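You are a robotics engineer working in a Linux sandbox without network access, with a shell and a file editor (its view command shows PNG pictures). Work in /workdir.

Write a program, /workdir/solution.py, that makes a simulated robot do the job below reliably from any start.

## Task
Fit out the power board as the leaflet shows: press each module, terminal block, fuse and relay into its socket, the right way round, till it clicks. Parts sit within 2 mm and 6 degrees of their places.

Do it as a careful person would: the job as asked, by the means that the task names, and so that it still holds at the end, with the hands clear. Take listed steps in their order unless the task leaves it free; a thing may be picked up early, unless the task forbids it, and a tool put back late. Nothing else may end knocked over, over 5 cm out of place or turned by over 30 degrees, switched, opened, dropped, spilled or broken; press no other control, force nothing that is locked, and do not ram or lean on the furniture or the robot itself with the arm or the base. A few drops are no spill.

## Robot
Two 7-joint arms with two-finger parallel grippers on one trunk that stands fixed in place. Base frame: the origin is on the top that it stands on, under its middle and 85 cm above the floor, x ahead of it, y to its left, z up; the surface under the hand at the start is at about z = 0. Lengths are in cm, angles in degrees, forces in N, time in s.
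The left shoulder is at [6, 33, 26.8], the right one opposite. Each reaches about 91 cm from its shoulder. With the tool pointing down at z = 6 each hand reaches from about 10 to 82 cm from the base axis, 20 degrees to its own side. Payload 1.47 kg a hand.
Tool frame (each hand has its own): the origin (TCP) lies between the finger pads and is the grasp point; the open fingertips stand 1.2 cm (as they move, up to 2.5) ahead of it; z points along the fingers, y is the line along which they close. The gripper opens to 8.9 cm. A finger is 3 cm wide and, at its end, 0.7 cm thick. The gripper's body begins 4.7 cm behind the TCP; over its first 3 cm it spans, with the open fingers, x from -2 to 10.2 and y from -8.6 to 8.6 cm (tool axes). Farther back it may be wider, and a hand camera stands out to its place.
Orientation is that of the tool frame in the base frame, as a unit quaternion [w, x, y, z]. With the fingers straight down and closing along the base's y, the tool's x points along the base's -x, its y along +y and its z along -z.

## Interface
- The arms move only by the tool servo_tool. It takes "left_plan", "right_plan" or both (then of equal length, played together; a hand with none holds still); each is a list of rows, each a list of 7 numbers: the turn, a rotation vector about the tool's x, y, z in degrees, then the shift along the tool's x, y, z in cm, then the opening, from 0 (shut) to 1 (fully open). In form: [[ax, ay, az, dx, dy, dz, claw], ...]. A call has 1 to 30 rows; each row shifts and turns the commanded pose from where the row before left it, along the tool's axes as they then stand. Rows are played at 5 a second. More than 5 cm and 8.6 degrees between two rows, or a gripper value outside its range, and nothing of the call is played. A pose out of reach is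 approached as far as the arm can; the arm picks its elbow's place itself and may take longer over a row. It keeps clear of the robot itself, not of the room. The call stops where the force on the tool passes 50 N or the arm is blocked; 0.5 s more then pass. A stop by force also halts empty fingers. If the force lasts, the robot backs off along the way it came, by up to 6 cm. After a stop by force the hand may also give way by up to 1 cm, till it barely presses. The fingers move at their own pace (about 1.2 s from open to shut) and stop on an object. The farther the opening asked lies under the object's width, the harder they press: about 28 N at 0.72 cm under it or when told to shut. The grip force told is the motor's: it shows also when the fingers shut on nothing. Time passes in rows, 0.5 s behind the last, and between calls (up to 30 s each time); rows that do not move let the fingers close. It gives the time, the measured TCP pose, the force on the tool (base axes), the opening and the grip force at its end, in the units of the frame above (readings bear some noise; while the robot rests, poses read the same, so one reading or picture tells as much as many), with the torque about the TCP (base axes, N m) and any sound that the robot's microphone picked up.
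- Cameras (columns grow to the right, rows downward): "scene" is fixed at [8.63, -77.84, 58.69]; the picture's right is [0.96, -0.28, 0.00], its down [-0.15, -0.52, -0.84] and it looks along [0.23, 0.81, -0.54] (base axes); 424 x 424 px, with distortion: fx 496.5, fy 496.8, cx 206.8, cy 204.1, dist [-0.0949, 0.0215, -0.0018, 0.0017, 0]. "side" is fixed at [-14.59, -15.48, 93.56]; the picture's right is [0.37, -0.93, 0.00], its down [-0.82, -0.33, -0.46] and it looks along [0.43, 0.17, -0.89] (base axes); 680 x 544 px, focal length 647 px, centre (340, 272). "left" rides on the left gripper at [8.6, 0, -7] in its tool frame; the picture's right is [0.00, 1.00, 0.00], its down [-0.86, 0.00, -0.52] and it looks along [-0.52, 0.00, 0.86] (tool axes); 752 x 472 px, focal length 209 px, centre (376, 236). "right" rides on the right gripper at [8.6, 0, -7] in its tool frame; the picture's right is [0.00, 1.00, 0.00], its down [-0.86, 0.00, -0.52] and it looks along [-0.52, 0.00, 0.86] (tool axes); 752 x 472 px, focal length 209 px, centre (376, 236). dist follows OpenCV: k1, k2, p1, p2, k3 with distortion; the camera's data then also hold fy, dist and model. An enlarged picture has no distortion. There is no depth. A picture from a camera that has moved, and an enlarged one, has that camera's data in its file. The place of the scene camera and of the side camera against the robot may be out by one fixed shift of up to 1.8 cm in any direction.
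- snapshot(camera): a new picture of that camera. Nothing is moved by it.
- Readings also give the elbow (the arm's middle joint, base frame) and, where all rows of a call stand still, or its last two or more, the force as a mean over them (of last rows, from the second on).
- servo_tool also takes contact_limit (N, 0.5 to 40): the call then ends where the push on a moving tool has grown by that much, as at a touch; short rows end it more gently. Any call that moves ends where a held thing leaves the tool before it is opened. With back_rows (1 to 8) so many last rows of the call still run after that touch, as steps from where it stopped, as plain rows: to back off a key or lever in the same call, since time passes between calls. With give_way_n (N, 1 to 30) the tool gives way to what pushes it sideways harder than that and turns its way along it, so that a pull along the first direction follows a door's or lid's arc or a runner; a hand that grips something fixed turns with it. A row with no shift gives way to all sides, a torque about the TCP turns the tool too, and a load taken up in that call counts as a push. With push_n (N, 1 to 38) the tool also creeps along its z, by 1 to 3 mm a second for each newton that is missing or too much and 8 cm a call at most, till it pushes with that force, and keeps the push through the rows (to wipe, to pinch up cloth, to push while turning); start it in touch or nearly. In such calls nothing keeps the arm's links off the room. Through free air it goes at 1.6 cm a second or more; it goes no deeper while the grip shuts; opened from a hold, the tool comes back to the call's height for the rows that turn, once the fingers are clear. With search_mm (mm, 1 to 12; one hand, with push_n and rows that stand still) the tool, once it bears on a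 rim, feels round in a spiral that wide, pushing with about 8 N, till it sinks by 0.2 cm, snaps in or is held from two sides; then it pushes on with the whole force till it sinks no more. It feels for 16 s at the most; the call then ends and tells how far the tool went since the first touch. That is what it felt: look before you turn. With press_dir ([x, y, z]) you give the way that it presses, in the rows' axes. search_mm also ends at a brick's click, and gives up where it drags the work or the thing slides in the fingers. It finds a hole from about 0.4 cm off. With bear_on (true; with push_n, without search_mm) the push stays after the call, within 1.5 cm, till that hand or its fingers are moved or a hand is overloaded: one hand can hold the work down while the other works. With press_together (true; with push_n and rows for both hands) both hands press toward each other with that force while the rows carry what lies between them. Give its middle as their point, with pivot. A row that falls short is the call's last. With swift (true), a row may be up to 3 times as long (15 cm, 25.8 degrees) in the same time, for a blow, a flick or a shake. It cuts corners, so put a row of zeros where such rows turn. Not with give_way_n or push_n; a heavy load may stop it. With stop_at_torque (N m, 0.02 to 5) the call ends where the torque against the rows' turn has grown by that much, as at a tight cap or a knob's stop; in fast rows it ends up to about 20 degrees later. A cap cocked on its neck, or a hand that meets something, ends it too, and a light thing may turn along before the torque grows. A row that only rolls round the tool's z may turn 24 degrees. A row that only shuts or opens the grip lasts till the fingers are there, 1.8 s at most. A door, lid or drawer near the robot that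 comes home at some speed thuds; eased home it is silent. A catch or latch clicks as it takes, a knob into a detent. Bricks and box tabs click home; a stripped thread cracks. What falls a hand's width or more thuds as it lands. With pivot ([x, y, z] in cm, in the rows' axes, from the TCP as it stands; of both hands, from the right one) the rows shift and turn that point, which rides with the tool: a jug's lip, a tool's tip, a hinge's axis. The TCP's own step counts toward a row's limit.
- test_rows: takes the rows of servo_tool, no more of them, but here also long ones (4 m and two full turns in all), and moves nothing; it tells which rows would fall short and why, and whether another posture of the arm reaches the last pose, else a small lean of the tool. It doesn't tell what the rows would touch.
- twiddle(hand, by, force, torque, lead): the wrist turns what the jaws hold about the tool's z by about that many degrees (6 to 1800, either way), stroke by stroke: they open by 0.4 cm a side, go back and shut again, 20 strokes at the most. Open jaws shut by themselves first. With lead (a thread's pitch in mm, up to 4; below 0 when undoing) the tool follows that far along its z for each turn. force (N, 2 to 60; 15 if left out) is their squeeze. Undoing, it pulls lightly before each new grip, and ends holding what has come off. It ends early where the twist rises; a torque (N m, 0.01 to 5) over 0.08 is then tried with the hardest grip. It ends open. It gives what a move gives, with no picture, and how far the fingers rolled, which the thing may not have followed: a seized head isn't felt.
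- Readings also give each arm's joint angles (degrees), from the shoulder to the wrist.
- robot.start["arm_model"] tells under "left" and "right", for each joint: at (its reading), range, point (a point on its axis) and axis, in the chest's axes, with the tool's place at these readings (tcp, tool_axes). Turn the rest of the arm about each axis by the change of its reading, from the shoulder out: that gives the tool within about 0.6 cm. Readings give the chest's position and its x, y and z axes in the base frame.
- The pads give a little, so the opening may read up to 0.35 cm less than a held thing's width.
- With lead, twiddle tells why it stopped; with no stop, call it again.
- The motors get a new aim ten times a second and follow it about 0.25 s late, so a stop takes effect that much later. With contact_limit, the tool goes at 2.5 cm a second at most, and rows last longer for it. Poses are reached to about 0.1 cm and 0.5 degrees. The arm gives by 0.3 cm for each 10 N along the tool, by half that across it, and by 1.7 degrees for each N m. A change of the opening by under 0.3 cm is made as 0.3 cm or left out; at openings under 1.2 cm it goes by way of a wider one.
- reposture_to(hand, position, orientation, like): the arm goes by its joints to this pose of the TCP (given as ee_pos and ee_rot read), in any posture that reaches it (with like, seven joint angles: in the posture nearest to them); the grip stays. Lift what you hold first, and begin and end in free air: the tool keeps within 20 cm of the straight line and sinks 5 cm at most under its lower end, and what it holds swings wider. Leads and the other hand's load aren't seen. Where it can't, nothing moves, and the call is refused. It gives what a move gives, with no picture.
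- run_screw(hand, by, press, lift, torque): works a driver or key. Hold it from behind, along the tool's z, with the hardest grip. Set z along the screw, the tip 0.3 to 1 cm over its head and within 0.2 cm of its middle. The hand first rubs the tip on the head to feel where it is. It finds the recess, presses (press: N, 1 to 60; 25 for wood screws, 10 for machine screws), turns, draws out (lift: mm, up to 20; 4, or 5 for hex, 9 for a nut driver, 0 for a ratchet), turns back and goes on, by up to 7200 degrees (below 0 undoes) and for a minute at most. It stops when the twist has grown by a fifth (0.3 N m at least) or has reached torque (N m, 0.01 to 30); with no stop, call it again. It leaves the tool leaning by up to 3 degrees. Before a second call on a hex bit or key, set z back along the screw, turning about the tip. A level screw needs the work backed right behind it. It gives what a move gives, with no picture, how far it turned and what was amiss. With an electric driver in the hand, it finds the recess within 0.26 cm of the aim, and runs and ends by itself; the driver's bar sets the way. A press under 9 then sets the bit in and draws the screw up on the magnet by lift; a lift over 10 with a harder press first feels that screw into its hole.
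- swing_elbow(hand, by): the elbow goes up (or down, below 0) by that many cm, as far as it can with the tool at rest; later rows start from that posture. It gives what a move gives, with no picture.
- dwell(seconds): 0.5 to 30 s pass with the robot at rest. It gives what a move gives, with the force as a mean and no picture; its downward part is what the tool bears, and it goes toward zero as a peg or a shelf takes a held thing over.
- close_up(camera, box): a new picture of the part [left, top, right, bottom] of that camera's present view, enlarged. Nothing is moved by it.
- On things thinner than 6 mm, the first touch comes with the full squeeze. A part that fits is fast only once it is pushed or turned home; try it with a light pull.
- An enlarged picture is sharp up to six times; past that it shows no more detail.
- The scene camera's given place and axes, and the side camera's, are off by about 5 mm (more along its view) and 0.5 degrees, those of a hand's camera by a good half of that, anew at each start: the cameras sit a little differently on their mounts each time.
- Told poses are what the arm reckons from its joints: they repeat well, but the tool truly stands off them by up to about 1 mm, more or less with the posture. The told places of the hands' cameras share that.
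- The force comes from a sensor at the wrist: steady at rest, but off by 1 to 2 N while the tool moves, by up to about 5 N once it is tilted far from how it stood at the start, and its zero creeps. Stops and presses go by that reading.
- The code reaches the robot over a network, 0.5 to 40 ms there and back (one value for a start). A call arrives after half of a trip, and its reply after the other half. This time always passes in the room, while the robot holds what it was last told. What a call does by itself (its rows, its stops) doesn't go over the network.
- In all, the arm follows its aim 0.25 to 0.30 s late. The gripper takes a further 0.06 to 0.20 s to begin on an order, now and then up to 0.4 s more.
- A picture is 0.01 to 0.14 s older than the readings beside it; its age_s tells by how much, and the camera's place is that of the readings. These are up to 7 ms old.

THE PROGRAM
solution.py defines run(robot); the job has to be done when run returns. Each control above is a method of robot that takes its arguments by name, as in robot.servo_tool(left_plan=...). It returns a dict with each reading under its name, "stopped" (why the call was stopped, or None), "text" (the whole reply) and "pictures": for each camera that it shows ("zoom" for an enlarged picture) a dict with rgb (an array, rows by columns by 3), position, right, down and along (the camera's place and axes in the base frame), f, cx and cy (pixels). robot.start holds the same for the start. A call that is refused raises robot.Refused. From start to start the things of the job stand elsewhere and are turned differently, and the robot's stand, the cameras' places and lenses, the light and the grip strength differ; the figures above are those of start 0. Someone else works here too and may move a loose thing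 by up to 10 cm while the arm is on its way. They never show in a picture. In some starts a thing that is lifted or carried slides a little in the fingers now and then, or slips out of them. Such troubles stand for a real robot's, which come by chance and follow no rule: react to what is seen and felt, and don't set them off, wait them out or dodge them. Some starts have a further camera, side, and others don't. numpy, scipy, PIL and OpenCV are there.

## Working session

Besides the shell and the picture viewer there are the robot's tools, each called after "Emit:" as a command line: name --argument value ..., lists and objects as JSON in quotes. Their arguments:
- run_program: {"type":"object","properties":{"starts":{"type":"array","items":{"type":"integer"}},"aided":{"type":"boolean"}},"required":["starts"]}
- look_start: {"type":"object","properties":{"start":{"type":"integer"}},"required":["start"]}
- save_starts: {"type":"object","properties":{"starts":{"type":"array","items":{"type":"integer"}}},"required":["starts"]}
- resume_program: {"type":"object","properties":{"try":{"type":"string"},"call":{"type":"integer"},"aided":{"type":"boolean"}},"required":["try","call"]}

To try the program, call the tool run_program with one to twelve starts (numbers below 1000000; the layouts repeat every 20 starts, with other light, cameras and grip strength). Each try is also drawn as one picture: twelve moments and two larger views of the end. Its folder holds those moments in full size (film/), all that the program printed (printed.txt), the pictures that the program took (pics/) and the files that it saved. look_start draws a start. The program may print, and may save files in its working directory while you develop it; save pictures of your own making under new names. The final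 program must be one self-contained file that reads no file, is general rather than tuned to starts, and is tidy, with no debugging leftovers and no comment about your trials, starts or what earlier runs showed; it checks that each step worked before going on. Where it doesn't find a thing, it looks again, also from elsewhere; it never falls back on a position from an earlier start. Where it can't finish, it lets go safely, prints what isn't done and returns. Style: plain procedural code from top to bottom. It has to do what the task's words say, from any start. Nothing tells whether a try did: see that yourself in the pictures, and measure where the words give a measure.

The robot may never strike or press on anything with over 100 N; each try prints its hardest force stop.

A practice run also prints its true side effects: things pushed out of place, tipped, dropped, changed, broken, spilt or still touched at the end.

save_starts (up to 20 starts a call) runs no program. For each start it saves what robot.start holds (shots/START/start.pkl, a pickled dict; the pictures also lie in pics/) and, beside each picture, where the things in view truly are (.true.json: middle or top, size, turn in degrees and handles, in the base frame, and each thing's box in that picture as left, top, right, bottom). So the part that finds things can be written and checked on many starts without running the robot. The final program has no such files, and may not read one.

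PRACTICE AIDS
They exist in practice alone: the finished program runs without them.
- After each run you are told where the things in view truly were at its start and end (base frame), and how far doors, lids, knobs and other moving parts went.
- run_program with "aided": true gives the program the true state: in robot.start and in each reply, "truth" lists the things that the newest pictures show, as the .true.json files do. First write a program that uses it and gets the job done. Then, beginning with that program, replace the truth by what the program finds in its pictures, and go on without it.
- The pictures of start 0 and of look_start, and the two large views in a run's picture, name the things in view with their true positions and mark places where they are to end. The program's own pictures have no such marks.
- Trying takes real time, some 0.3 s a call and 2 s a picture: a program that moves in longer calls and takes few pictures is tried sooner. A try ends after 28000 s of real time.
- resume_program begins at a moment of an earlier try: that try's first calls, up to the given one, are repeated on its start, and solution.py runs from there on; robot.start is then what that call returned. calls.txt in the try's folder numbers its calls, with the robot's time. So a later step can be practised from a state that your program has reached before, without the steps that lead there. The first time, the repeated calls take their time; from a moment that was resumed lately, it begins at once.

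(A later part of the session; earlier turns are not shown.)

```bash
            goal = shift(*place - carry(lying, load.kind.middle) * [1, 1, 0] - [0, 0, lowest]) @ turn(z=yaw) @ axes
            if cost_at(cell, arm, goal, arm.opening, solids_around(cell, None))[0] < 8:
                poses.append(shift(z=7.5) @ goal)
        if visit(cell, arm, poses):
            if not glide(cell, arm, shift(z=-6.7) @ aim(cell, arm), 1.5, contact_limit=4):
                glide(cell, arm, shift(z=-1.2) @ aim(cell, arm), 0.08, contact_limit=2)
            thing = Record(kind=load.kind, pose=held(cell, arm), score=9)
            open_and_leave(cell, arm, max(arm.opening + 1.2, load.grip.opening), 8)
            cell.loose.append(thing)
            return thing
    raise Setback(f"the {arm.name} hand finds no place to put the {load.kind.name} down")


def push(cell, thing, stroke):
    arm = stroke.arm
    approach(cell, arm, stroke.start, 0, stroke.posture)
    seen, merit = track(cell, thing.kind, [view_of(cell, arm, thing.kind, thing.pose)], thing.pose, (0.1, 0.1, 0.02, 0, 0, 0))
    start = shift(*(seen - thing.pose)[:3, 3]) @ stroke.start
    cell.loose = [other for other in cell.loose if other is not thing]
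    move(cell, arm, start @ shift(z=-3), 1.5, contact_limit=6)
    glide(cell, arm, start, 0.25, contact_limit=3)
    glide(cell, arm, shift(*stroke.way, ) @ aim(cell, arm), 0.2, contact_limit=5)
    move(cell, arm, backed_off(shift(*-0.1 * stroke.way) @ aim(cell, arm)), 1.5)


def hand_over(cell, giver, plan):
    """The other hand takes the part with the grip that it is put in with."""
    taker, kind, taking, meeting = giver.other, giver.load.kind, plan.taking, plan.meeting
    set_fingers(cell, taker, taking.opening)
    if not visit(cell, giver, [meeting.pose @ inverse(giver.load.in_hand)], meeting.postures[0]):
        raise Setback(f"the {giver.name} arm finds no way to meet the other")
    if not visit(cell, taker, [held(cell, giver) @ taking.pose @ shift(z=-7)], meeting.postures[1]):
        raise Setback(f"the {taker.name} arm finds no way to meet the other")
    first = check_hold(cell, giver)
    covers = [(hand_shape(round(giver.opening, 1)).model, tool(cell, giver))]
    second = view_of(cell, taker, kind, held(cell, giver), covers, True)
    seen, _ = track(cell, kind, [second], held(cell, giver), (0.15, 0.15, 0.15, 0, 0, 0))
    between_arms = shift(*(seen - held(cell, giver))[:3, 3])
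    second.eye = inverse(between_arms) @ second.eye
    squared, _ = fit_pose(kind.model, held(cell, giver), [first, second], (0.03, 0.03, 0.03, 2, 2, 2), (0.08, 0.05, 0.03, 0.015))
    grasp(cell, taker, kind, close_in(cell, taker, kind, between_arms @ squared, taking, covers), taking)
    open_and_leave(cell, giver, giver.load.grip.opening, 7)
    check_hold(cell, taker)
    park(cell, giver)
E
sed -i 's/shift(\*stroke.way, )/shift(*stroke.way)/' src/k_handle.py
cat > src/l_fit.py <<'E'


# ---------------------------------------------------------------- putting a part in

HARDEST_PRESS = 32
CLICKS = ("snap", "click")


def fitted_covers(cell, board):
    return [(part.kind.model, board @ part.seat) for part in cell.parts if part.fitted]


def board_nearby(cell, arm, part):
    """The board's pose as this arm has it in its present posture; the board has a little play in its brackets."""
    view = look(cell, arm, carry(cell.board, part.seat[:3, 3]), 6.5)
    view.blockers += fitted_covers(cell, cell.board) + [(part.kind.model, held(cell, arm) if arm.load else cell.board @ part.seat)]
    board, support = fit_pose(BOARD, cell.board, [view], (0.1, 0.1, 0.05, 0.05, 0.05, 0.3), (0.25, 0.15, 0.1, 0.06, 0.03), cell.board @ part.seat)
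    return board if support > 0.25 else cell.board


def check_way_round(cell, arm, view):
    """A last look at which way round the part is, now that its top shows from close by."""
    kind, T = arm.load.kind, view.tool @ arm.load.in_hand
    lens = evidence_about(view, carry(T, kind.middle))
    if not kind.either_way and exact_score(kind, lens, T @ turn(z=180))[0] > exact_score(kind, lens, T)[0] + 0.4:
        arm.load.in_hand = arm.load.in_hand @ turn(z=180)


def press(cell, arm, force, unloaded, lowest):
    """Pushes down step by step up to a force, giving way to the sides, till it clicks or the tool is at the height lowest."""
    for _ in range(20):
        felt = reading(cell, arm, "wrist_force") - unloaded
        if felt[2] > force or tool(cell, arm)[2, 3] < lowest:
            return False
        move(cell, arm, shift(*np.clip(0.02 * felt[:2], -0.12, 0.12), -np.clip(0.035 * (force - felt[2]), 0.06, 0.15)) @ aim(cell, arm))
        if any(sound in cell.now["text"].partition("heard:")[2] for sound in CLICKS):
            return True
    return False


def ease_off(cell, arm):
    glide(cell, arm, tool(cell, arm))


def put_in(cell, arm, part):
    """Lines the held part up over its socket, presses it in and lets go. Returns whether it clicked."""
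    kind, load = part.kind, arm.load
    check_way_round(cell, arm, check_hold(cell, arm))
    seats = seats_of(cell, part)
    if not visit(cell, arm, [shift(z=6.5) @ seat @ inverse(load.in_hand) for seat in seats]):
        cell.failed += [(arm, seat @ inverse(load.in_hand)) for seat in seats]
        raise Setback(f"the {arm.name} arm finds no way to the {kind.name}'s socket")
    on_board_as = inverse(cell.board) @ min(seats, key=lambda seat: apart(seat, held(cell, arm))[1])
    check_hold(cell, arm)
    for aside, trial_force in ((0, 14), (0, 14), (0.13, 14), (-0.13, 14), (0, HARDEST_PRESS)):
        move(cell, arm, shift(z=kind.pins + 1.2) @ cell.board @ on_board_as @ inverse(load.in_hand), 1.5, contact_limit=8)
        check_hold(cell, arm)
        seat = board_nearby(cell, arm, part) @ on_board_as
        home = seat @ inverse(load.in_hand) @ shift(x=aside)
        move(cell, arm, shift(z=kind.pins + 0.3) @ home, 0.5, contact_limit=4)
        unloaded = reading(cell, arm, "wrist_force")
        glide(cell, arm, shift(z=0.2) @ home, 0.1, contact_limit=3)
        clicked = press(cell, arm, trial_force, unloaded, home[2, 3] - 0.3)
        if clicked or tool(cell, arm)[2, 3] - home[2, 3] < kind.pins - 0.1 or trial_force == HARDEST_PRESS:
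            break
        ease_off(cell, arm)
    clicked = clicked or press(cell, arm, HARDEST_PRESS, unloaded, home[2, 3] - 0.3)
    ease_off(cell, arm)
    open_and_leave(cell, arm, load.grip.opening, 3)
    return clicked


def standing_in_socket(cell, arm, part):
    """Looks at the socket. Returns the part's pose there against its seat, or None if it is not seen to stand in it."""
    settle(cell)
    board, kind = board_nearby(cell, arm, part), part.kind
    view = view_of(cell, arm, kind, board @ part.seat, [(BOARD, board)] + fitted_covers(cell, board))
    fits = [track(cell, kind, [view], board @ part.seat @ shift(z=height), (0.02, 0.02, 0.15, 2, 2, 1), board[:3, :3])
            for height in (0, 0.7 * kind.pins)]
    lens = evidence_about(view, carry(board @ part.seat, kind.middle))
    T, merit = max(fits, key=lambda fit: exact_score(kind, lens, fit[0])[0])
    return inverse(board @ part.seat) @ T if merit > 0.15 else None


def press_from_above(cell, arm, part):
    """Presses a part that stands in its socket home with the shut fingertips. Returns whether it clicked."""
    kind, seat = part.kind, cell.board @ part.seat
    move(cell, arm, shift(z=4) @ aim(cell, arm))
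    set_fingers(cell, arm, 0)
    solids = np.concatenate([fixed_solids(cell), placed(seat, kind.solids)])
    homes = [seat @ shift(z=kind.top + fingertip(0)) @ turn(z=yaw) @ DOWN for yaw in range(0, 360, 90)]
    homes = [T for T in homes if gaps(moved(T, hand_shape(0.0).tips), solids).min() > -0.05 and cost_at(cell, arm, T, 0, solids)[0] < np.inf]
    if not visit(cell, arm, [shift(z=6.5) @ T for T in homes]):
        raise Setback(f"the {arm.name} hand finds no way to press on the {kind.name}")
    settle(cell)
    home = board_nearby(cell, arm, part) @ inverse(cell.board) @ min(homes, key=lambda T: apart(T, tool(cell, arm))[1])
    move(cell, arm, shift(z=kind.pins + 0.5) @ home, 1.0, contact_limit=4)
    unloaded = reading(cell, arm, "wrist_force")
    glide(cell, arm, home, 0.1, contact_limit=3)
    clicked = press(cell, arm, HARDEST_PRESS, unloaded, home[2, 3] - 0.3)
    move(cell, arm, shift(z=3) @ tool(cell, arm), 1.0)
    set_fingers(cell, arm, 3.5)
    return clicked


def see_home(cell, arm, part, clicked):
    """Makes sure that the part is home, and presses it once more if it did not click."""
    standing = standing_in_socket(cell, arm, part)
    if standing is not None and not clicked:
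        clicked = press_from_above(cell, arm, part)
        standing = standing_in_socket(cell, arm, part)
    part.fitted = clicked or (standing is not None and standing[2, 3] < 0.12)
    move(cell, arm, shift(z=4.5) @ aim(cell, arm))
    if not part.fitted:
        raise Setback(f"the {part.kind.name} did not go home")
E
cat > src/m_run.py <<'E'


# ---------------------------------------------------------------- the job

ATTEMPTS = 10


def recover(cell):
    """Brings both hands clear after a setback, and puts down in the open what one of them still holds."""
    for arm in cell.arms:
        if arm.load and reading(cell, arm, "opening") < max(arm.asked, 0) + 0.12:
            arm.load = None
    for arm in sorted(cell.arms, key=lambda arm: arm.load is not None):
        if arm.load and arm.other.load:
            set_fingers(cell, arm, arm.load.grip.opening)
            arm.load = None
        if not arm.load and arm.opening < 1.3:
            set_fingers(cell, arm, 1.3)
        T = tool(cell, arm)
        if apart(T, tool(cell, arm.other))[0] < 10 and not arm.load:
            glide(cell, arm, T @ shift(z=-7), 1.5, contact_limit=12)
        elif T[2, 3] < 11.5:
            glide(cell, arm, shift(z=12 - T[2, 3]) @ T, 1.5, contact_limit=12)
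    for arm in cell.arms:
        if arm.load:
            put_down(cell, arm)


def fit_once(cell, part, y, shifted):
    """Finds the part, looking first about y, and fits it, or else moves it to where it is easier to get at."""
    thing = find(cell, part.kind, y)
    if thing is None:
        return False
    part.last_seen = middle_of(thing)[1]
    plan = plan_direct(cell, part, thing) or plan_handover(cell, part, thing, 0.1 if shifted else 0.2)
    if plan is None:
        part.shifted = True
        lift = plan_any_grip(cell, thing)
        stroke = None if lift else plan_push(cell, thing)
        if lift:
            pick_up(cell, thing, lift)
            put_down(cell, lift.arm)
        elif stroke:
            push(cell, thing, stroke)
        return bool(lift or stroke)
    arm = plan.arm
    pick_up(cell, thing, plan)
    if plan.taking:
        hand_over(cell, arm, plan)
        arm = arm.other
    see_home(cell, arm, part, put_in(cell, arm, part))
    return True


def fit(cell, part):
    """Fits one part, starting afresh after each setback. Returns what last went wrong."""
    trouble = "it was not found, or could not be got at"
    part.shifted, part.last_seen = False, cell.board[1, 3] + (20 if part.kind.paint in ("black", *FUSES) and part.kind is not CONTROLLER else -20)
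    for _ in range(ATTEMPTS):
        try:
            if not fit_once(cell, part, part.last_seen, part.shifted) or part.fitted:
                break
        except (Setback, cell.robot.Refused) as setback:
            trouble = setback
            print(f"{part.kind.name}: {setback}")
            if part.fitted:
                break
            recover(cell)
    return trouble


def run(robot):
    cell = set_up(robot)
    find_board(cell)
    calibrate(cell)
    for part in cell.parts:
        trouble = fit(cell, part)
        if not part.fitted:
            print(f"Not done: the {part.kind.name}: {trouble}")
    for arm in cell.arms:
        park(cell, arm)
E
sed -i "s/for _f in sorted(glob.glob('\/workdir\/src\/\[a-y\]_\*.py'))/for _f in sorted(glob.glob('\/workdir\/src\/[a-y]_*.py'))/; s/blockers=\[(hand_shape(round(l\['opening'\],1)).model,l\['tool'\])\]))/blockers=[(hand_shape(round(l['opening'],1)).model,l['tool'])],shadowless=False))/" dev/lib.py
cd dev; export OMP_NUM_THREADS=1; python3 - <<'E'
from lib import *
import pickle
V=load2('011_start8'); KN={k.name:k for k in KINDS}
cell=set_up(Record(start=pickle.load(open('/workdir/shots/8/start.pkl','rb')))); cell.board=V[-1].board
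rng=np.random.default_rng(0)
for v in V:
    c=v.caller.split('<')[0]
    if c not in('close_in','check_hold') : continue
    n,T,T0=v.fits[0]; kind=KN[n]
    if c=='check_hold':
        v.shadowless=True; A=v.tool[:3,:3]; sp=(0.2, 0.03, 0.3, 0.4, 6, 0.4)
        R,m=track(cell,kind,[v],T0,sp,A); lens=evidence_about(v,carry(R,kind.middle))
        out=f"{v.number} hold {n[:8]} m{m:.2f} d{((R-T0)[:3,3]@A).round(2)} twin {exact_score(kind,lens,R)[0]:.1f}/{exact_score(kind,lens,R@turn(z=180))[0]:.1f}"
        for x in ((0,0,-.3,0,0,0),(.25,0,0,0,0,0),(0,0,-.2,0,10,0)):
            R2,m2=track(cell,kind,[v],nudged(R,np.array(x,float),pose(A,carry(R,kind.middle))),sp,A); out+=f" | {((R2-R)[:3,3]@A)[::2].round(2)} {apart(R,R2)[1]:.0f}"
        out+=' far %.2f'%track(cell,kind,[v],shift(*A@[2.2,0,2.2])@R,sp,A)[1]
    else:
        v.blockers.append((COVER,v.board)); R,m=track(cell,kind,[v],T0,(.2,.2,.2,0,0,0))
        out=f"{v.number} close {n[:8]} m{m:.2f} d{(R-T0)[:3,3].round(2)} far %.2f"%track(cell,kind,[v],shift(*v.tool[:3,0]*2.5)@R,(.2,.2,.2,0,0,0))[1]
    print(out)
E
```

```text
18 close controll m0.48 d[-0.01  0.06  0.  ] far 0.11
19 close controll m0.40 d[-0.   -0.02  0.02] far 0.11
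20 hold controll m0.27 d[0.02 0.02 0.01] twin 4.0/-4.1 | [-0.07  0.08] 0 | [-0.04  0.05] 0 | [-0.01  0.02] 0 far -0.04
21 hold controll m0.24 d[ 0.    0.   -0.01] twin 3.6/-4.4 | [-0.02  0.02] 0 | [ 0.03 -0.03] 0 | [-0.01  0.02] 0 far -0.10
22 hold controll m0.26 d[ 0.01  0.   -0.  ] twin 4.3/-4.5 | [-0.07  0.07] 1 | [-0.04  0.04] 0 | [-0.11  0.11] 1 far 0.02
29 close driver m m0.40 d[-0.04 -0.01  0.01] far -0.18
30 close driver m m0.40 d[-0.02 -0.01  0.01] far -0.13
31 hold driver m m0.13 d[ 0.01 -0.03  0.01] twin -0.1/-0.2 | [ 0.01 -0.04] 2 | [ 0.11 -0.2 ] 2 | [-0.01  0.03] 7 far -0.24
32 hold driver m m0.24 d[-0.01 -0.03 -0.01] twin 1.0/0.9 | [ 0.01 -0.06] 2 | [ 0.13 -0.14] 1 | [0.04 0.05] 6 far 0.19
33 hold driver m m0.27 d[-0.    0.01 -0.  ] twin 0.7/0.6 | [ 0.03 -0.07] 1 | [ 0.09 -0.08] 2 | [0.05 0.02] 5 far -0.00
39 close large te m0.42 d[-0.04  0.02  0.01] far 0.01
40 close large te m-0.23 d[-0. -0.  0.] far -0.24
45 close large te m0.42 d[-0.01  0.04  0.01] far -0.07
46 close large te m0.42 d[-0.   -0.01  0.01] far 0.10
47 hold large te m0.33 d[0.02 0.02 0.  ] twin 5.5/3.4 | [-0.08  0.07] 1 | [ 0.03 -0.03] 1 | [-0.07  0.07] 1 far -0.23
48 hold large te m0.33 d[ 0.01  0.01 -0.  ] twin 5.8/3.5 | [-0.13  0.11] 1 | [ 0.03 -0.03] 1 | [-0.1   0.08] 0 far -0.24
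50 close large te m0.39 d[-0.04 -0.01  0.  ] far -0.04
51 close large te m0.29 d[0.02 0.01 0.02] far -0.06
52 hold large te m0.34 d[-0.01 -0.    0.  ] twin 1.3/0.5 | [ 0.07 -0.21] 6 | [ 0.05 -0.14] 5 | [-0.05  0.05] 3 far -0.03
53 hold large te m0.29 d[-0.01  0.    0.  ] twin 3.0/1.7 | [ 0.02 -0.02] 4 | [0.82 0.79] 1 | [ 0.05 -0.04] 1 far -0.20
58 close small te m0.41 d[ 0.03 -0.03  0.01] far -0.01
59 close small te m0.37 d[-0.01 -0.    0.  ] far -0.05
60 hold small te m0.39 d[-0.02 -0.02 -0.01] twin 2.8/2.3 | [-0.09  0.05] 4 | [ 0.03 -0.04] 2 | [-0.08  0.08] 3 far -0.25
69 close red blad m0.27 d[-0.01  0.04 -0.  ] far -0.06
70 close red blad m0.32 d[-0.   -0.01  0.01] far 0.00
71 hold red blad m0.45 d[0.03 0.   0.02] twin 6.4/6.4 | [ 0.04 -0.04] 2 | [ 0.05 -0.04] 2 | [ 0.04 -0.04] 1 far 0.00
72 hold red blad m0.39 d[0.01 0.   0.  ] twin 5.2/5.2 | [-0.01  0.02] 1 | [ 0.03 -0.01] 3 | [0.03 0.02] 4 far 0.00
74 close red blad m0.39 d[ 0.06 -0.05 -0.09] far -0.03
75 close red blad m0.33 d[ 0.02  0.01 -0.01] far 0.00
76 hold red blad m0.43 d[-0.01  0.01 -0.01] twin 1.6/1.6 | [ 0.03 -0.07] 3 | [ 0.06 -0.12] 3 | [-0.01  0.03] 1 far -0.14
77 hold red blad m0.31 d[-0.    0.01 -0.  ] twin 1.0/1.0 | [-0.   -0.04] 2 | [ 0.09 -0.12] 1 | [ 0.03 -0.02] 0 far -0.18
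78 hold red blad m0.35 d[-0.  0. -0.] twin 1.1/1.1 | [ 0.06 -0.07] 1 | [ 0.1 -0.1] 0 | [ 0.11 -0.06] 3 far -0.10
90 close plug-in  m0.56 d[ 0.01 -0.03  0.01] far 0.03
91 close plug-in  m0.53 d[ 0.03 -0.01  0.01] far 0.07
92 hold plug-in  m0.28 d[-0.01  0.    0.02] twin 9.9/7.8 | [-0.04  0.05] 0 | [-0.04  0.05] 0 | [-0.05  0.05] 0 far -0.16
93 hold plug-in  m0.26 d[-0.03  0.    0.03] twin 8.7/5.5 | [-0.04  0.04] 0 | [-0.04  0.03] 0 | [-0.03  0.03] 0 far -0.06
94 hold plug-in  m0.28 d[-0.02  0.    0.02] twin 6.8/3.4 | [-0.02  0.02] 0 | [-0.02  0.02] 0 | [-0.03  0.02] 0 far 0.07
100 close plug-in  m0.52 d[ 0.   -0.05 -0.01] far 0.02
101 close plug-in  m0.47 d[0.01 0.   0.  ] far -0.03
102 hold plug-in  m0.31 d[0.01 0.01 0.02] twin 8.2/5.0 | [ 0.1  -0.03] 7 | [0.07 0.06] 6 | [ 0.11 -0.05] 8 far -0.10
103 hold plug-in  m0.30 d[-0.01  0.01  0.01] twin 9.4/6.0 | [-0.06  0.04] 0 | [-0.03  0.02] 0 | [-0.04  0.03] 0 far 0.01
104 hold plug-in  m0.33 d[-0.    0.01  0.01] twin 10.0/6.5 | [-0.02  0.02] 0 | [-0.01  0.01] 0 | [-0.04  0.04] 0 far 0.07
```

```bash
cd /workdir && ls -la . src dev && wc -l src/*.py && cat mk.sh dv.sh
```

```text
.:
total 144
drwxr-xr-x  9 agent agent  4096 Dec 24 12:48 .
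drwxr-xr-x 22 root  root   4096 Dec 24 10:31 ..
drwxr-xr-x  2 agent agent  4096 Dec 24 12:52 __pycache__
drwxr-xr-x  2 agent agent  4096 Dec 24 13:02 dev
-rwxr-xr-x  1 agent agent   337 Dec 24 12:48 dv.sh
-rwxr-xr-x  1 agent agent   223 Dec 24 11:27 mk.sh
drwxr-xr-x  2 agent agent  4096 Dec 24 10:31 pics
drwxr-xr-x 26 agent agent  4096 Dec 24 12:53 runs
drwxr-xr-x 22 agent agent  4096 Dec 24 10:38 shots
-rw-r--r--  1 agent agent 88511 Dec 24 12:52 solution.py
drwxr-xr-x  2 agent agent  4096 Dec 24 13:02 src
drwxr-xr-x  3 agent agent  4096 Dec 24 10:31 start0
-rw-r--r--  1 agent agent   810 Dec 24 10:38 tr.py

dev:
total 164
drwxr-xr-x 2 agent agent 4096 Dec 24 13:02 .
drwxr-xr-x 9 agent agent 4096 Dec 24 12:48 ..
-rw-r--r-- 1 agent agent 2031 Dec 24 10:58 ba.py
-rw-r--r-- 1 agent agent 2769 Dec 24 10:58 ba2.py
-rw-r--r-- 1 agent agent 3027 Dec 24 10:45 base.py
-rw-r--r-- 1 agent agent  314 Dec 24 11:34 boards.py
-rw-r--r-- 1 agent agent 4518 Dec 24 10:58 cams005.pkl
-rw-r--r-- 1 agent agent 3383 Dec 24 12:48 devlog.py
-rw-r--r-- 1 agent agent 1263 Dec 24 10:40 e1.py
-rw-r--r-- 1 agent agent  825 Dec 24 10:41 e2.py
-rw-r--r-- 1 agent agent 1103 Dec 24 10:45 e3.py
-rw-r--r-- 1 agent agent 2586 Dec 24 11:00 e4.py
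-rw-r--r-- 1 agent agent 1998 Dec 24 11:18 fb.py
-rw-r--r-- 1 agent agent 4517 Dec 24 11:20 fp.py
-rw-r--r-- 1 agent agent 1227 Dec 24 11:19 he.py
-rw-r--r-- 1 agent agent 1180 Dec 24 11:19 he006.pkl
-rw-r--r-- 1 agent agent  406 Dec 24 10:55 lg.py
-rw-r--r-- 1 agent agent 3196 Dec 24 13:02 lib.py
-rw-r--r-- 1 agent agent  981 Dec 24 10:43 mont.py
-rw-r--r-- 1 agent agent  947 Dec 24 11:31 ov.py
-rw-r--r-- 1 agent agent 3224 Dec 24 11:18 pfit.py
-rw-r--r-- 1 agent agent  328 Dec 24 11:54 sheet.py
-rw-r--r-- 1 agent agent  484 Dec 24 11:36 t_board.py
-rw-r--r-- 1 agent agent 1141 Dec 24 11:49 t_cal.py
-rw-r--r-- 1 agent agent 1168 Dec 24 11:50 t_cal2.py
-rw-r--r-- 1 agent agent 1331 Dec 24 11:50 t_cal3.py
-rw-r--r-- 1 agent agent 1456 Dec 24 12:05 t_col.py
-rw-r--r-- 1 agent agent  387 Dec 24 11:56 t_fk.py
-rw-r--r-- 1 agent agent  552 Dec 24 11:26 t_ik.py
-rw-r--r-- 1 agent agent  781 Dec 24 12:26 t_p2.py
-rw-r--r-- 1 agent agent 1649 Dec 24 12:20 t_plan.py
-rw-r--r-- 1 agent agent 2111 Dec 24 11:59 t_pose.py
-rw-r--r-- 1 agent agent 1828 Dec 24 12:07 t_sv.py
-rw-r--r-- 1 agent agent 2148 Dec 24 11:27 x1.py
-rw-r--r-- 1 agent agent 1641 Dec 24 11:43 x2.py
-rw-r--r-- 1 agent agent 3379 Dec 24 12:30 x3.py
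-rw-r--r-- 1 agent agent  607 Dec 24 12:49 x4.py
-rw-r--r-- 1 agent agent 1342 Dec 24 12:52 x5.py
-rw-r--r-- 1 agent agent 2980 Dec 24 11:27 xbase.py

src:
total 132
drwxr-xr-x 2 agent agent  4096 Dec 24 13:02 .
drwxr-xr-x 9 agent agent  4096 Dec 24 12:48 ..
-rw-r--r-- 1 agent agent  1290 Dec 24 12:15 a_head.py
-rw-r--r-- 1 agent agent  2552 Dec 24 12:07 b_models.py
-rw-r--r-- 1 agent agent  4116 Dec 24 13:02 b_models2.py
-rw-r--r-- 1 agent agent  8035 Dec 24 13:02 c_fit.py
-rw-r--r-- 1 agent agent  3436 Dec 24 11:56 d_arm.py
-rw-r--r-- 1 agent agent  7347 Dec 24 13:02 e_space.py
-rw-r--r-- 1 agent agent 12880 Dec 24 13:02 f_move.py
-rw-r--r-- 1 agent agent  6140 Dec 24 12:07 g_board.py
-rw-r--r-- 1 agent agent 15531 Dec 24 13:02 h_search.py
-rw-r--r-- 1 agent agent  8381 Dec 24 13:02 i_find.py
-rw-r--r-- 1 agent agent 14854 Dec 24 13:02 j_plan.py
-rw-r--r-- 1 agent agent  7379 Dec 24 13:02 k_handle.py
-rw-r--r-- 1 agent agent  6045 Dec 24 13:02 l_fit.py
-rw-r--r-- 1 agent agent  2896 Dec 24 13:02 m_run.py
    53 src/a_head.py
    49 src/b_models.py
    76 src/b_models2.py
   151 src/c_fit.py
    71 src/d_arm.py
   138 src/e_space.py
   257 src/f_move.py
   115 src/g_board.py
   256 src/h_search.py
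   159 src/i_find.py
   244 src/j_plan.py
   148 src/k_handle.py
   115 src/l_fit.py
    81 src/m_run.py
  1913 total
#!/bin/bash
# usage: mk.sh [dev files to append]
cd /workdir; cat src/[a-z]_*.py > solution.py; for f in "$@"; do echo >> solution.py; cat dev/$f >> solution.py; done; python3 -m py_compile solution.py && wc -l solution.py
#!/bin/bash
# usage: dv.sh run from-regex to-regex
awk "/$2/,/$3/" runs/$1/dev.txt | sed -E "s/(left|right) joints allow a turn about the tool's z of: \[[^]]*\]( \| )?//g; s/<run<<module>//; s/<run//; s/the force on the tool changed by as much as was asked.*/TOUCH/; s/\{'contact_limit': ([0-9.]+)\}/cl\1/; s/ +/ /g" | cut -c1-${4:-220}
```

```bash
cd /workdir && cat src/a_head.py src/b_models.py src/b_models2.py
```

```text
"""Fits out the power board in the leaflet's order: modules, terminal blocks, fuses, relays.

Lengths are in cm and angles in degrees. A pose is a 4 x 4 matrix.
"""
import functools
import itertools
from types import SimpleNamespace as Record

import cv2
import numpy as np
from scipy.ndimage import minimum_filter1d
from scipy.optimize import least_squares
from scipy.spatial import ConvexHull
from scipy.spatial.transform import Rotation


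# ---------------------------------------------------------------- poses

def pose(rot=np.eye(3), pos=(0, 0, 0)):
    T = np.eye(4)
    T[:3, :3], T[:3, 3] = rot, pos
    return T


def shift(x=0.0, y=0.0, z=0.0):
    return pose(pos=(x, y, z))


def turn(x=0.0, y=0.0, z=0.0):
    return pose(Rotation.from_rotvec([x, y, z], degrees=True).as_matrix())


def inverse(T):
    return pose(T[:3, :3].T, -T[:3, :3].T @ T[:3, 3])


def carry(T, points):
    return np.asarray(points, float) @ T[:3, :3].T + T[:3, 3]


def turn_vector(rot):
    return Rotation.from_matrix(rot).as_rotvec(degrees=True)


def unit(v):
    return v / (np.linalg.norm(v, axis=-1, keepdims=True) + 1e-12)


def apart(A, B):
    """Distance and angle between two poses."""
    return np.linalg.norm(A[:3, 3] - B[:3, 3]), np.linalg.norm(turn_vector(A[:3, :3].T @ B[:3, :3]))


# ---------------------------------------------------------------- what the kit looks like

PAINTS = {"bench": (120, 120, 120), "black": (30, 30, 30), "hole": (5, 5, 5), "white": (220, 220, 220), "metal": (150, 150, 150),
          "print": (90, 90, 90), "gold": (124, 86, 30), "yellow": (170, 115, 12), "red": (175, 22, 14), "blue": (28, 55, 126),
          "purple": (60, 36, 84), "green": (45, 130, 50), "pcb green": (18, 75, 35)}
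PAINT_INDEX = {name: k for k, name in enumerate(PAINTS)}


def edge_colour(inner, outer):
    """The direction in colour space along which an edge between two paints is looked for."""
    change = np.subtract(PAINTS[inner], PAINTS[outer], dtype=float)
    brightness = 0.3
    if "print" in (inner, outer) or (outer == "bench" and inner not in ("black", "white", "hole", "metal")):
        brightness = 0.0
    return unit(change - (1 - brightness) * change.mean())


EDGE_COLOUR = np.array([[edge_colour(inner, outer) for outer in PAINTS] for inner in PAINTS])


def block(xs, ys, zs, paint, bevel=0.0, edges=True):
    """A box; a single number stands for a span to both sides of zero."""
    spans = [sorted(span) if np.ndim(span) else (-span, span) for span in (xs, ys, zs)]
    return Record(low=[s[0] for s in spans], high=[s[1] for s in spans], paint=paint, bevel=bevel, edges=edges)


def about(middle, half):
    return middle - half, middle + half


def build_model(blocks, spacing=0.12):
    """The boxes as arrays, with points spread along their edges."""
    model = Record(low=np.array([b.low for b in blocks], float), high=np.array([b.high for b in blocks], float),
                   paint=np.array([PAINT_INDEX[b.paint] for b in blocks]), bevel=np.array([b.bevel for b in blocks]))
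    rows = []
    for k, b in enumerate(blocks):
        size = model.high[k] - model.low[k]
        for axis, side1, side2 in itertools.product(range(3), (0, 1), (0, 1)):
            count = int((size[axis] - 2 * b.bevel) / spacing) if b.edges else 0
            face1, face2 = np.eye(3)[(axis + 1) % 3], np.eye(3)[(axis + 2) % 3]
            for n in range(count):
                along = (b.bevel + (n + 0.5) / count * (size[axis] - 2 * b.bevel)) * np.eye(3)[axis]
                point = model.low[k] + along + size * (side1 * face1 + side2 * face2)
                rows.append([*point, *face1 * (2 * side1 - 1), *face2 * (2 * side2 - 1), k])
    rows = np.array(rows).reshape(-1, 10)
    model.edge = Record(point=rows[:, :3], face1=rows[:, 3:6], face2=rows[:, 6:9], box=rows[:, 9].astype(int))
    return model


# The board's frame: origin in the middle of its top face, x toward the relays, y toward the red fuse.
# A part's frame: origin in the middle of the face that comes to rest on its socket, axes as the board's once fitted.
RELAY_SEATS = [(3.4, 6.6, 1.3), (3.4, 1.6, 1.3)]
FUSE_SEATS = {"red": (-0.8, 7.0, 0.9), "blue": (-0.8, 3.8, 0.9), "yellow": (-0.8, 0.6, 0.9)}
TERMINAL_SEATS = {2: (-4.4, 5.6, 0.8), 4: (-4.4, -1.2, 0.8)}
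DRIVER_SEAT, CONTROLLER_SEAT = (3.2, -3.0, 0.85), (1.4, -7.2, 0.85)


def board_blocks():
    blocks = [block(5.89, 9.19, (-0.16, 0), "pcb green"), block(about(-0.6, 0.3), about(-3.4, 0.39), (0, 0.12), "black")]
    for x, y, top in RELAY_SEATS:
        blocks += [block(about(x, 1.49), about(y, 1.49), (0, top), "black"),
                   block((x - 1.458, x - 1.268), about(y, 1.31), (top, top + 0.003), "white"),
                   block((x - 1.5, x - 1.49), about(y, 1.31), (0.76, 1.19), "white")]
    for colour, (x, y, top) in FUSE_SEATS.items():
        blocks += [block(about(x, 0.445), about(y, 1.09), (0, top - 0.01), "black"),
                   block((x - 1.157, x - 0.543), about(y, 1.105), (0, 0.004), colour)]
    for poles, (x, y, top) in TERMINAL_SEATS.items():
        blocks += [block(about(x, 0.57), about(y, 0.254 * poles + 0.17), (0, top), "green"),
                   block(about(x, 0.373), about(y, 0.254 * poles - 0.026), (top, top + 0.003), "hole")]
    for (x, y, top), length, row in ((DRIVER_SEAT, 1.1, 0.635), (CONTROLLER_SEAT, 1.99, 0.762)):
        blocks += [block(about(x, length), about(y + row, 0.21), (0, top), "yellow"),
                   block(about(x, length), about(y - row, 0.21), (0, top), "black")]
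    return blocks


def pin_rows(count, row):
    blocks = []
    for y, paint in ((row, "yellow"), (-row, "black")):
        blocks.append(block(0.127 * count, about(y, 0.125), (0, 0.25), paint))
        blocks += [block(about(0.254 * (k - (count - 1) / 2), 0.032), about(y, 0.032), (-0.6, 0), "gold") for k in range(count)]
    return blocks


def controller_blocks():
    return [block(2.07, 0.905, (0.25, 0.41), "blue"), block(1.91, (0.625, 0.906), (0.41, 0.414), "yellow"),
            block((1.265, 2.15), 0.38, (0.41, 0.79), "metal", 0.05),
            block(about(-0.3, 0.36), 0.36, (0.41, 0.525), "black")] + pin_rows(15, 0.762)


def driver_blocks():
    return [block(1.185, 0.785, (0.25, 0.41), "purple"), block(1.025, (0.5, 0.786), (0.41, 0.414), "yellow"),
            block(0.455, 0.45, (0.5, 1.4), "metal"),
            block(about(-0.85, 0.14), 0.14, (0.41, 0.53), "metal", edges=False)] + pin_rows(8, 0.635)


def terminal_blocks(poles):
    half = 0.254 * poles
    blocks = [block(0.75, half + 0.06, (0, 1.2), "green", 0.05), block(0.355, half - 0.045, (-0.69, 0), "green"),
              block(0.275, half - 0.125, (-0.8, -0.69), "green")]
    for y in 0.508 * np.arange(poles) + 0.254 - half:
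        blocks += [block((-0.753, -0.75), about(y, 0.17), (0.3, 0.8), "black"),
                   block(about(-0.3, 0.17), about(y, 0.17), (1.2, 1.21), "metal", edges=False),
                   block(about(-0.3, 0.035), about(y, 0.16), (1.21, 1.215), "black")]
    return blocks


def fuse_blocks(colour):
    blocks = [block(0.2, 0.915, (0, 1.04), colour, 0.03), block(0.253, 0.948, (1.04, 1.235), colour, 0.03),
              block(0.16, 0.28, (1.235, 1.238), "print", edges=False)]
    for side in (1, -1):
        blocks += [block(0.04, (side * 0.2, side * 0.73), (-0.65, 0), "metal"),
                   block(0.08, about(side * 0.68, 0.09), (1.235, 1.238), "metal")]
    return blocks


def relay_blocks():
    return [block(1.39, 1.39, (0, 2.49), "black", 0.1), block((-1.27, -0.79), 1.215, (2.49, 2.493), "white"),
            block((-1.393, -1.39), 1.215, (0.19, 0.67), "white"), block((-0.35, 0.65), 1.05, (2.49, 2.492), "print", edges=False),
            block(about(0.85, 0.04), 0.325, (-1.1, 0), "gold"), block(about(-0.9, 0.325), 0.04, (-1.1, 0), "gold"),
            block(0.325, about(0.9, 0.04), (-1.1, 0), "gold"), block(0.325, about(-0.9, 0.04), (-1.1, 0), "gold")]


BOARD = build_model(board_blocks(), 0.2)
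```

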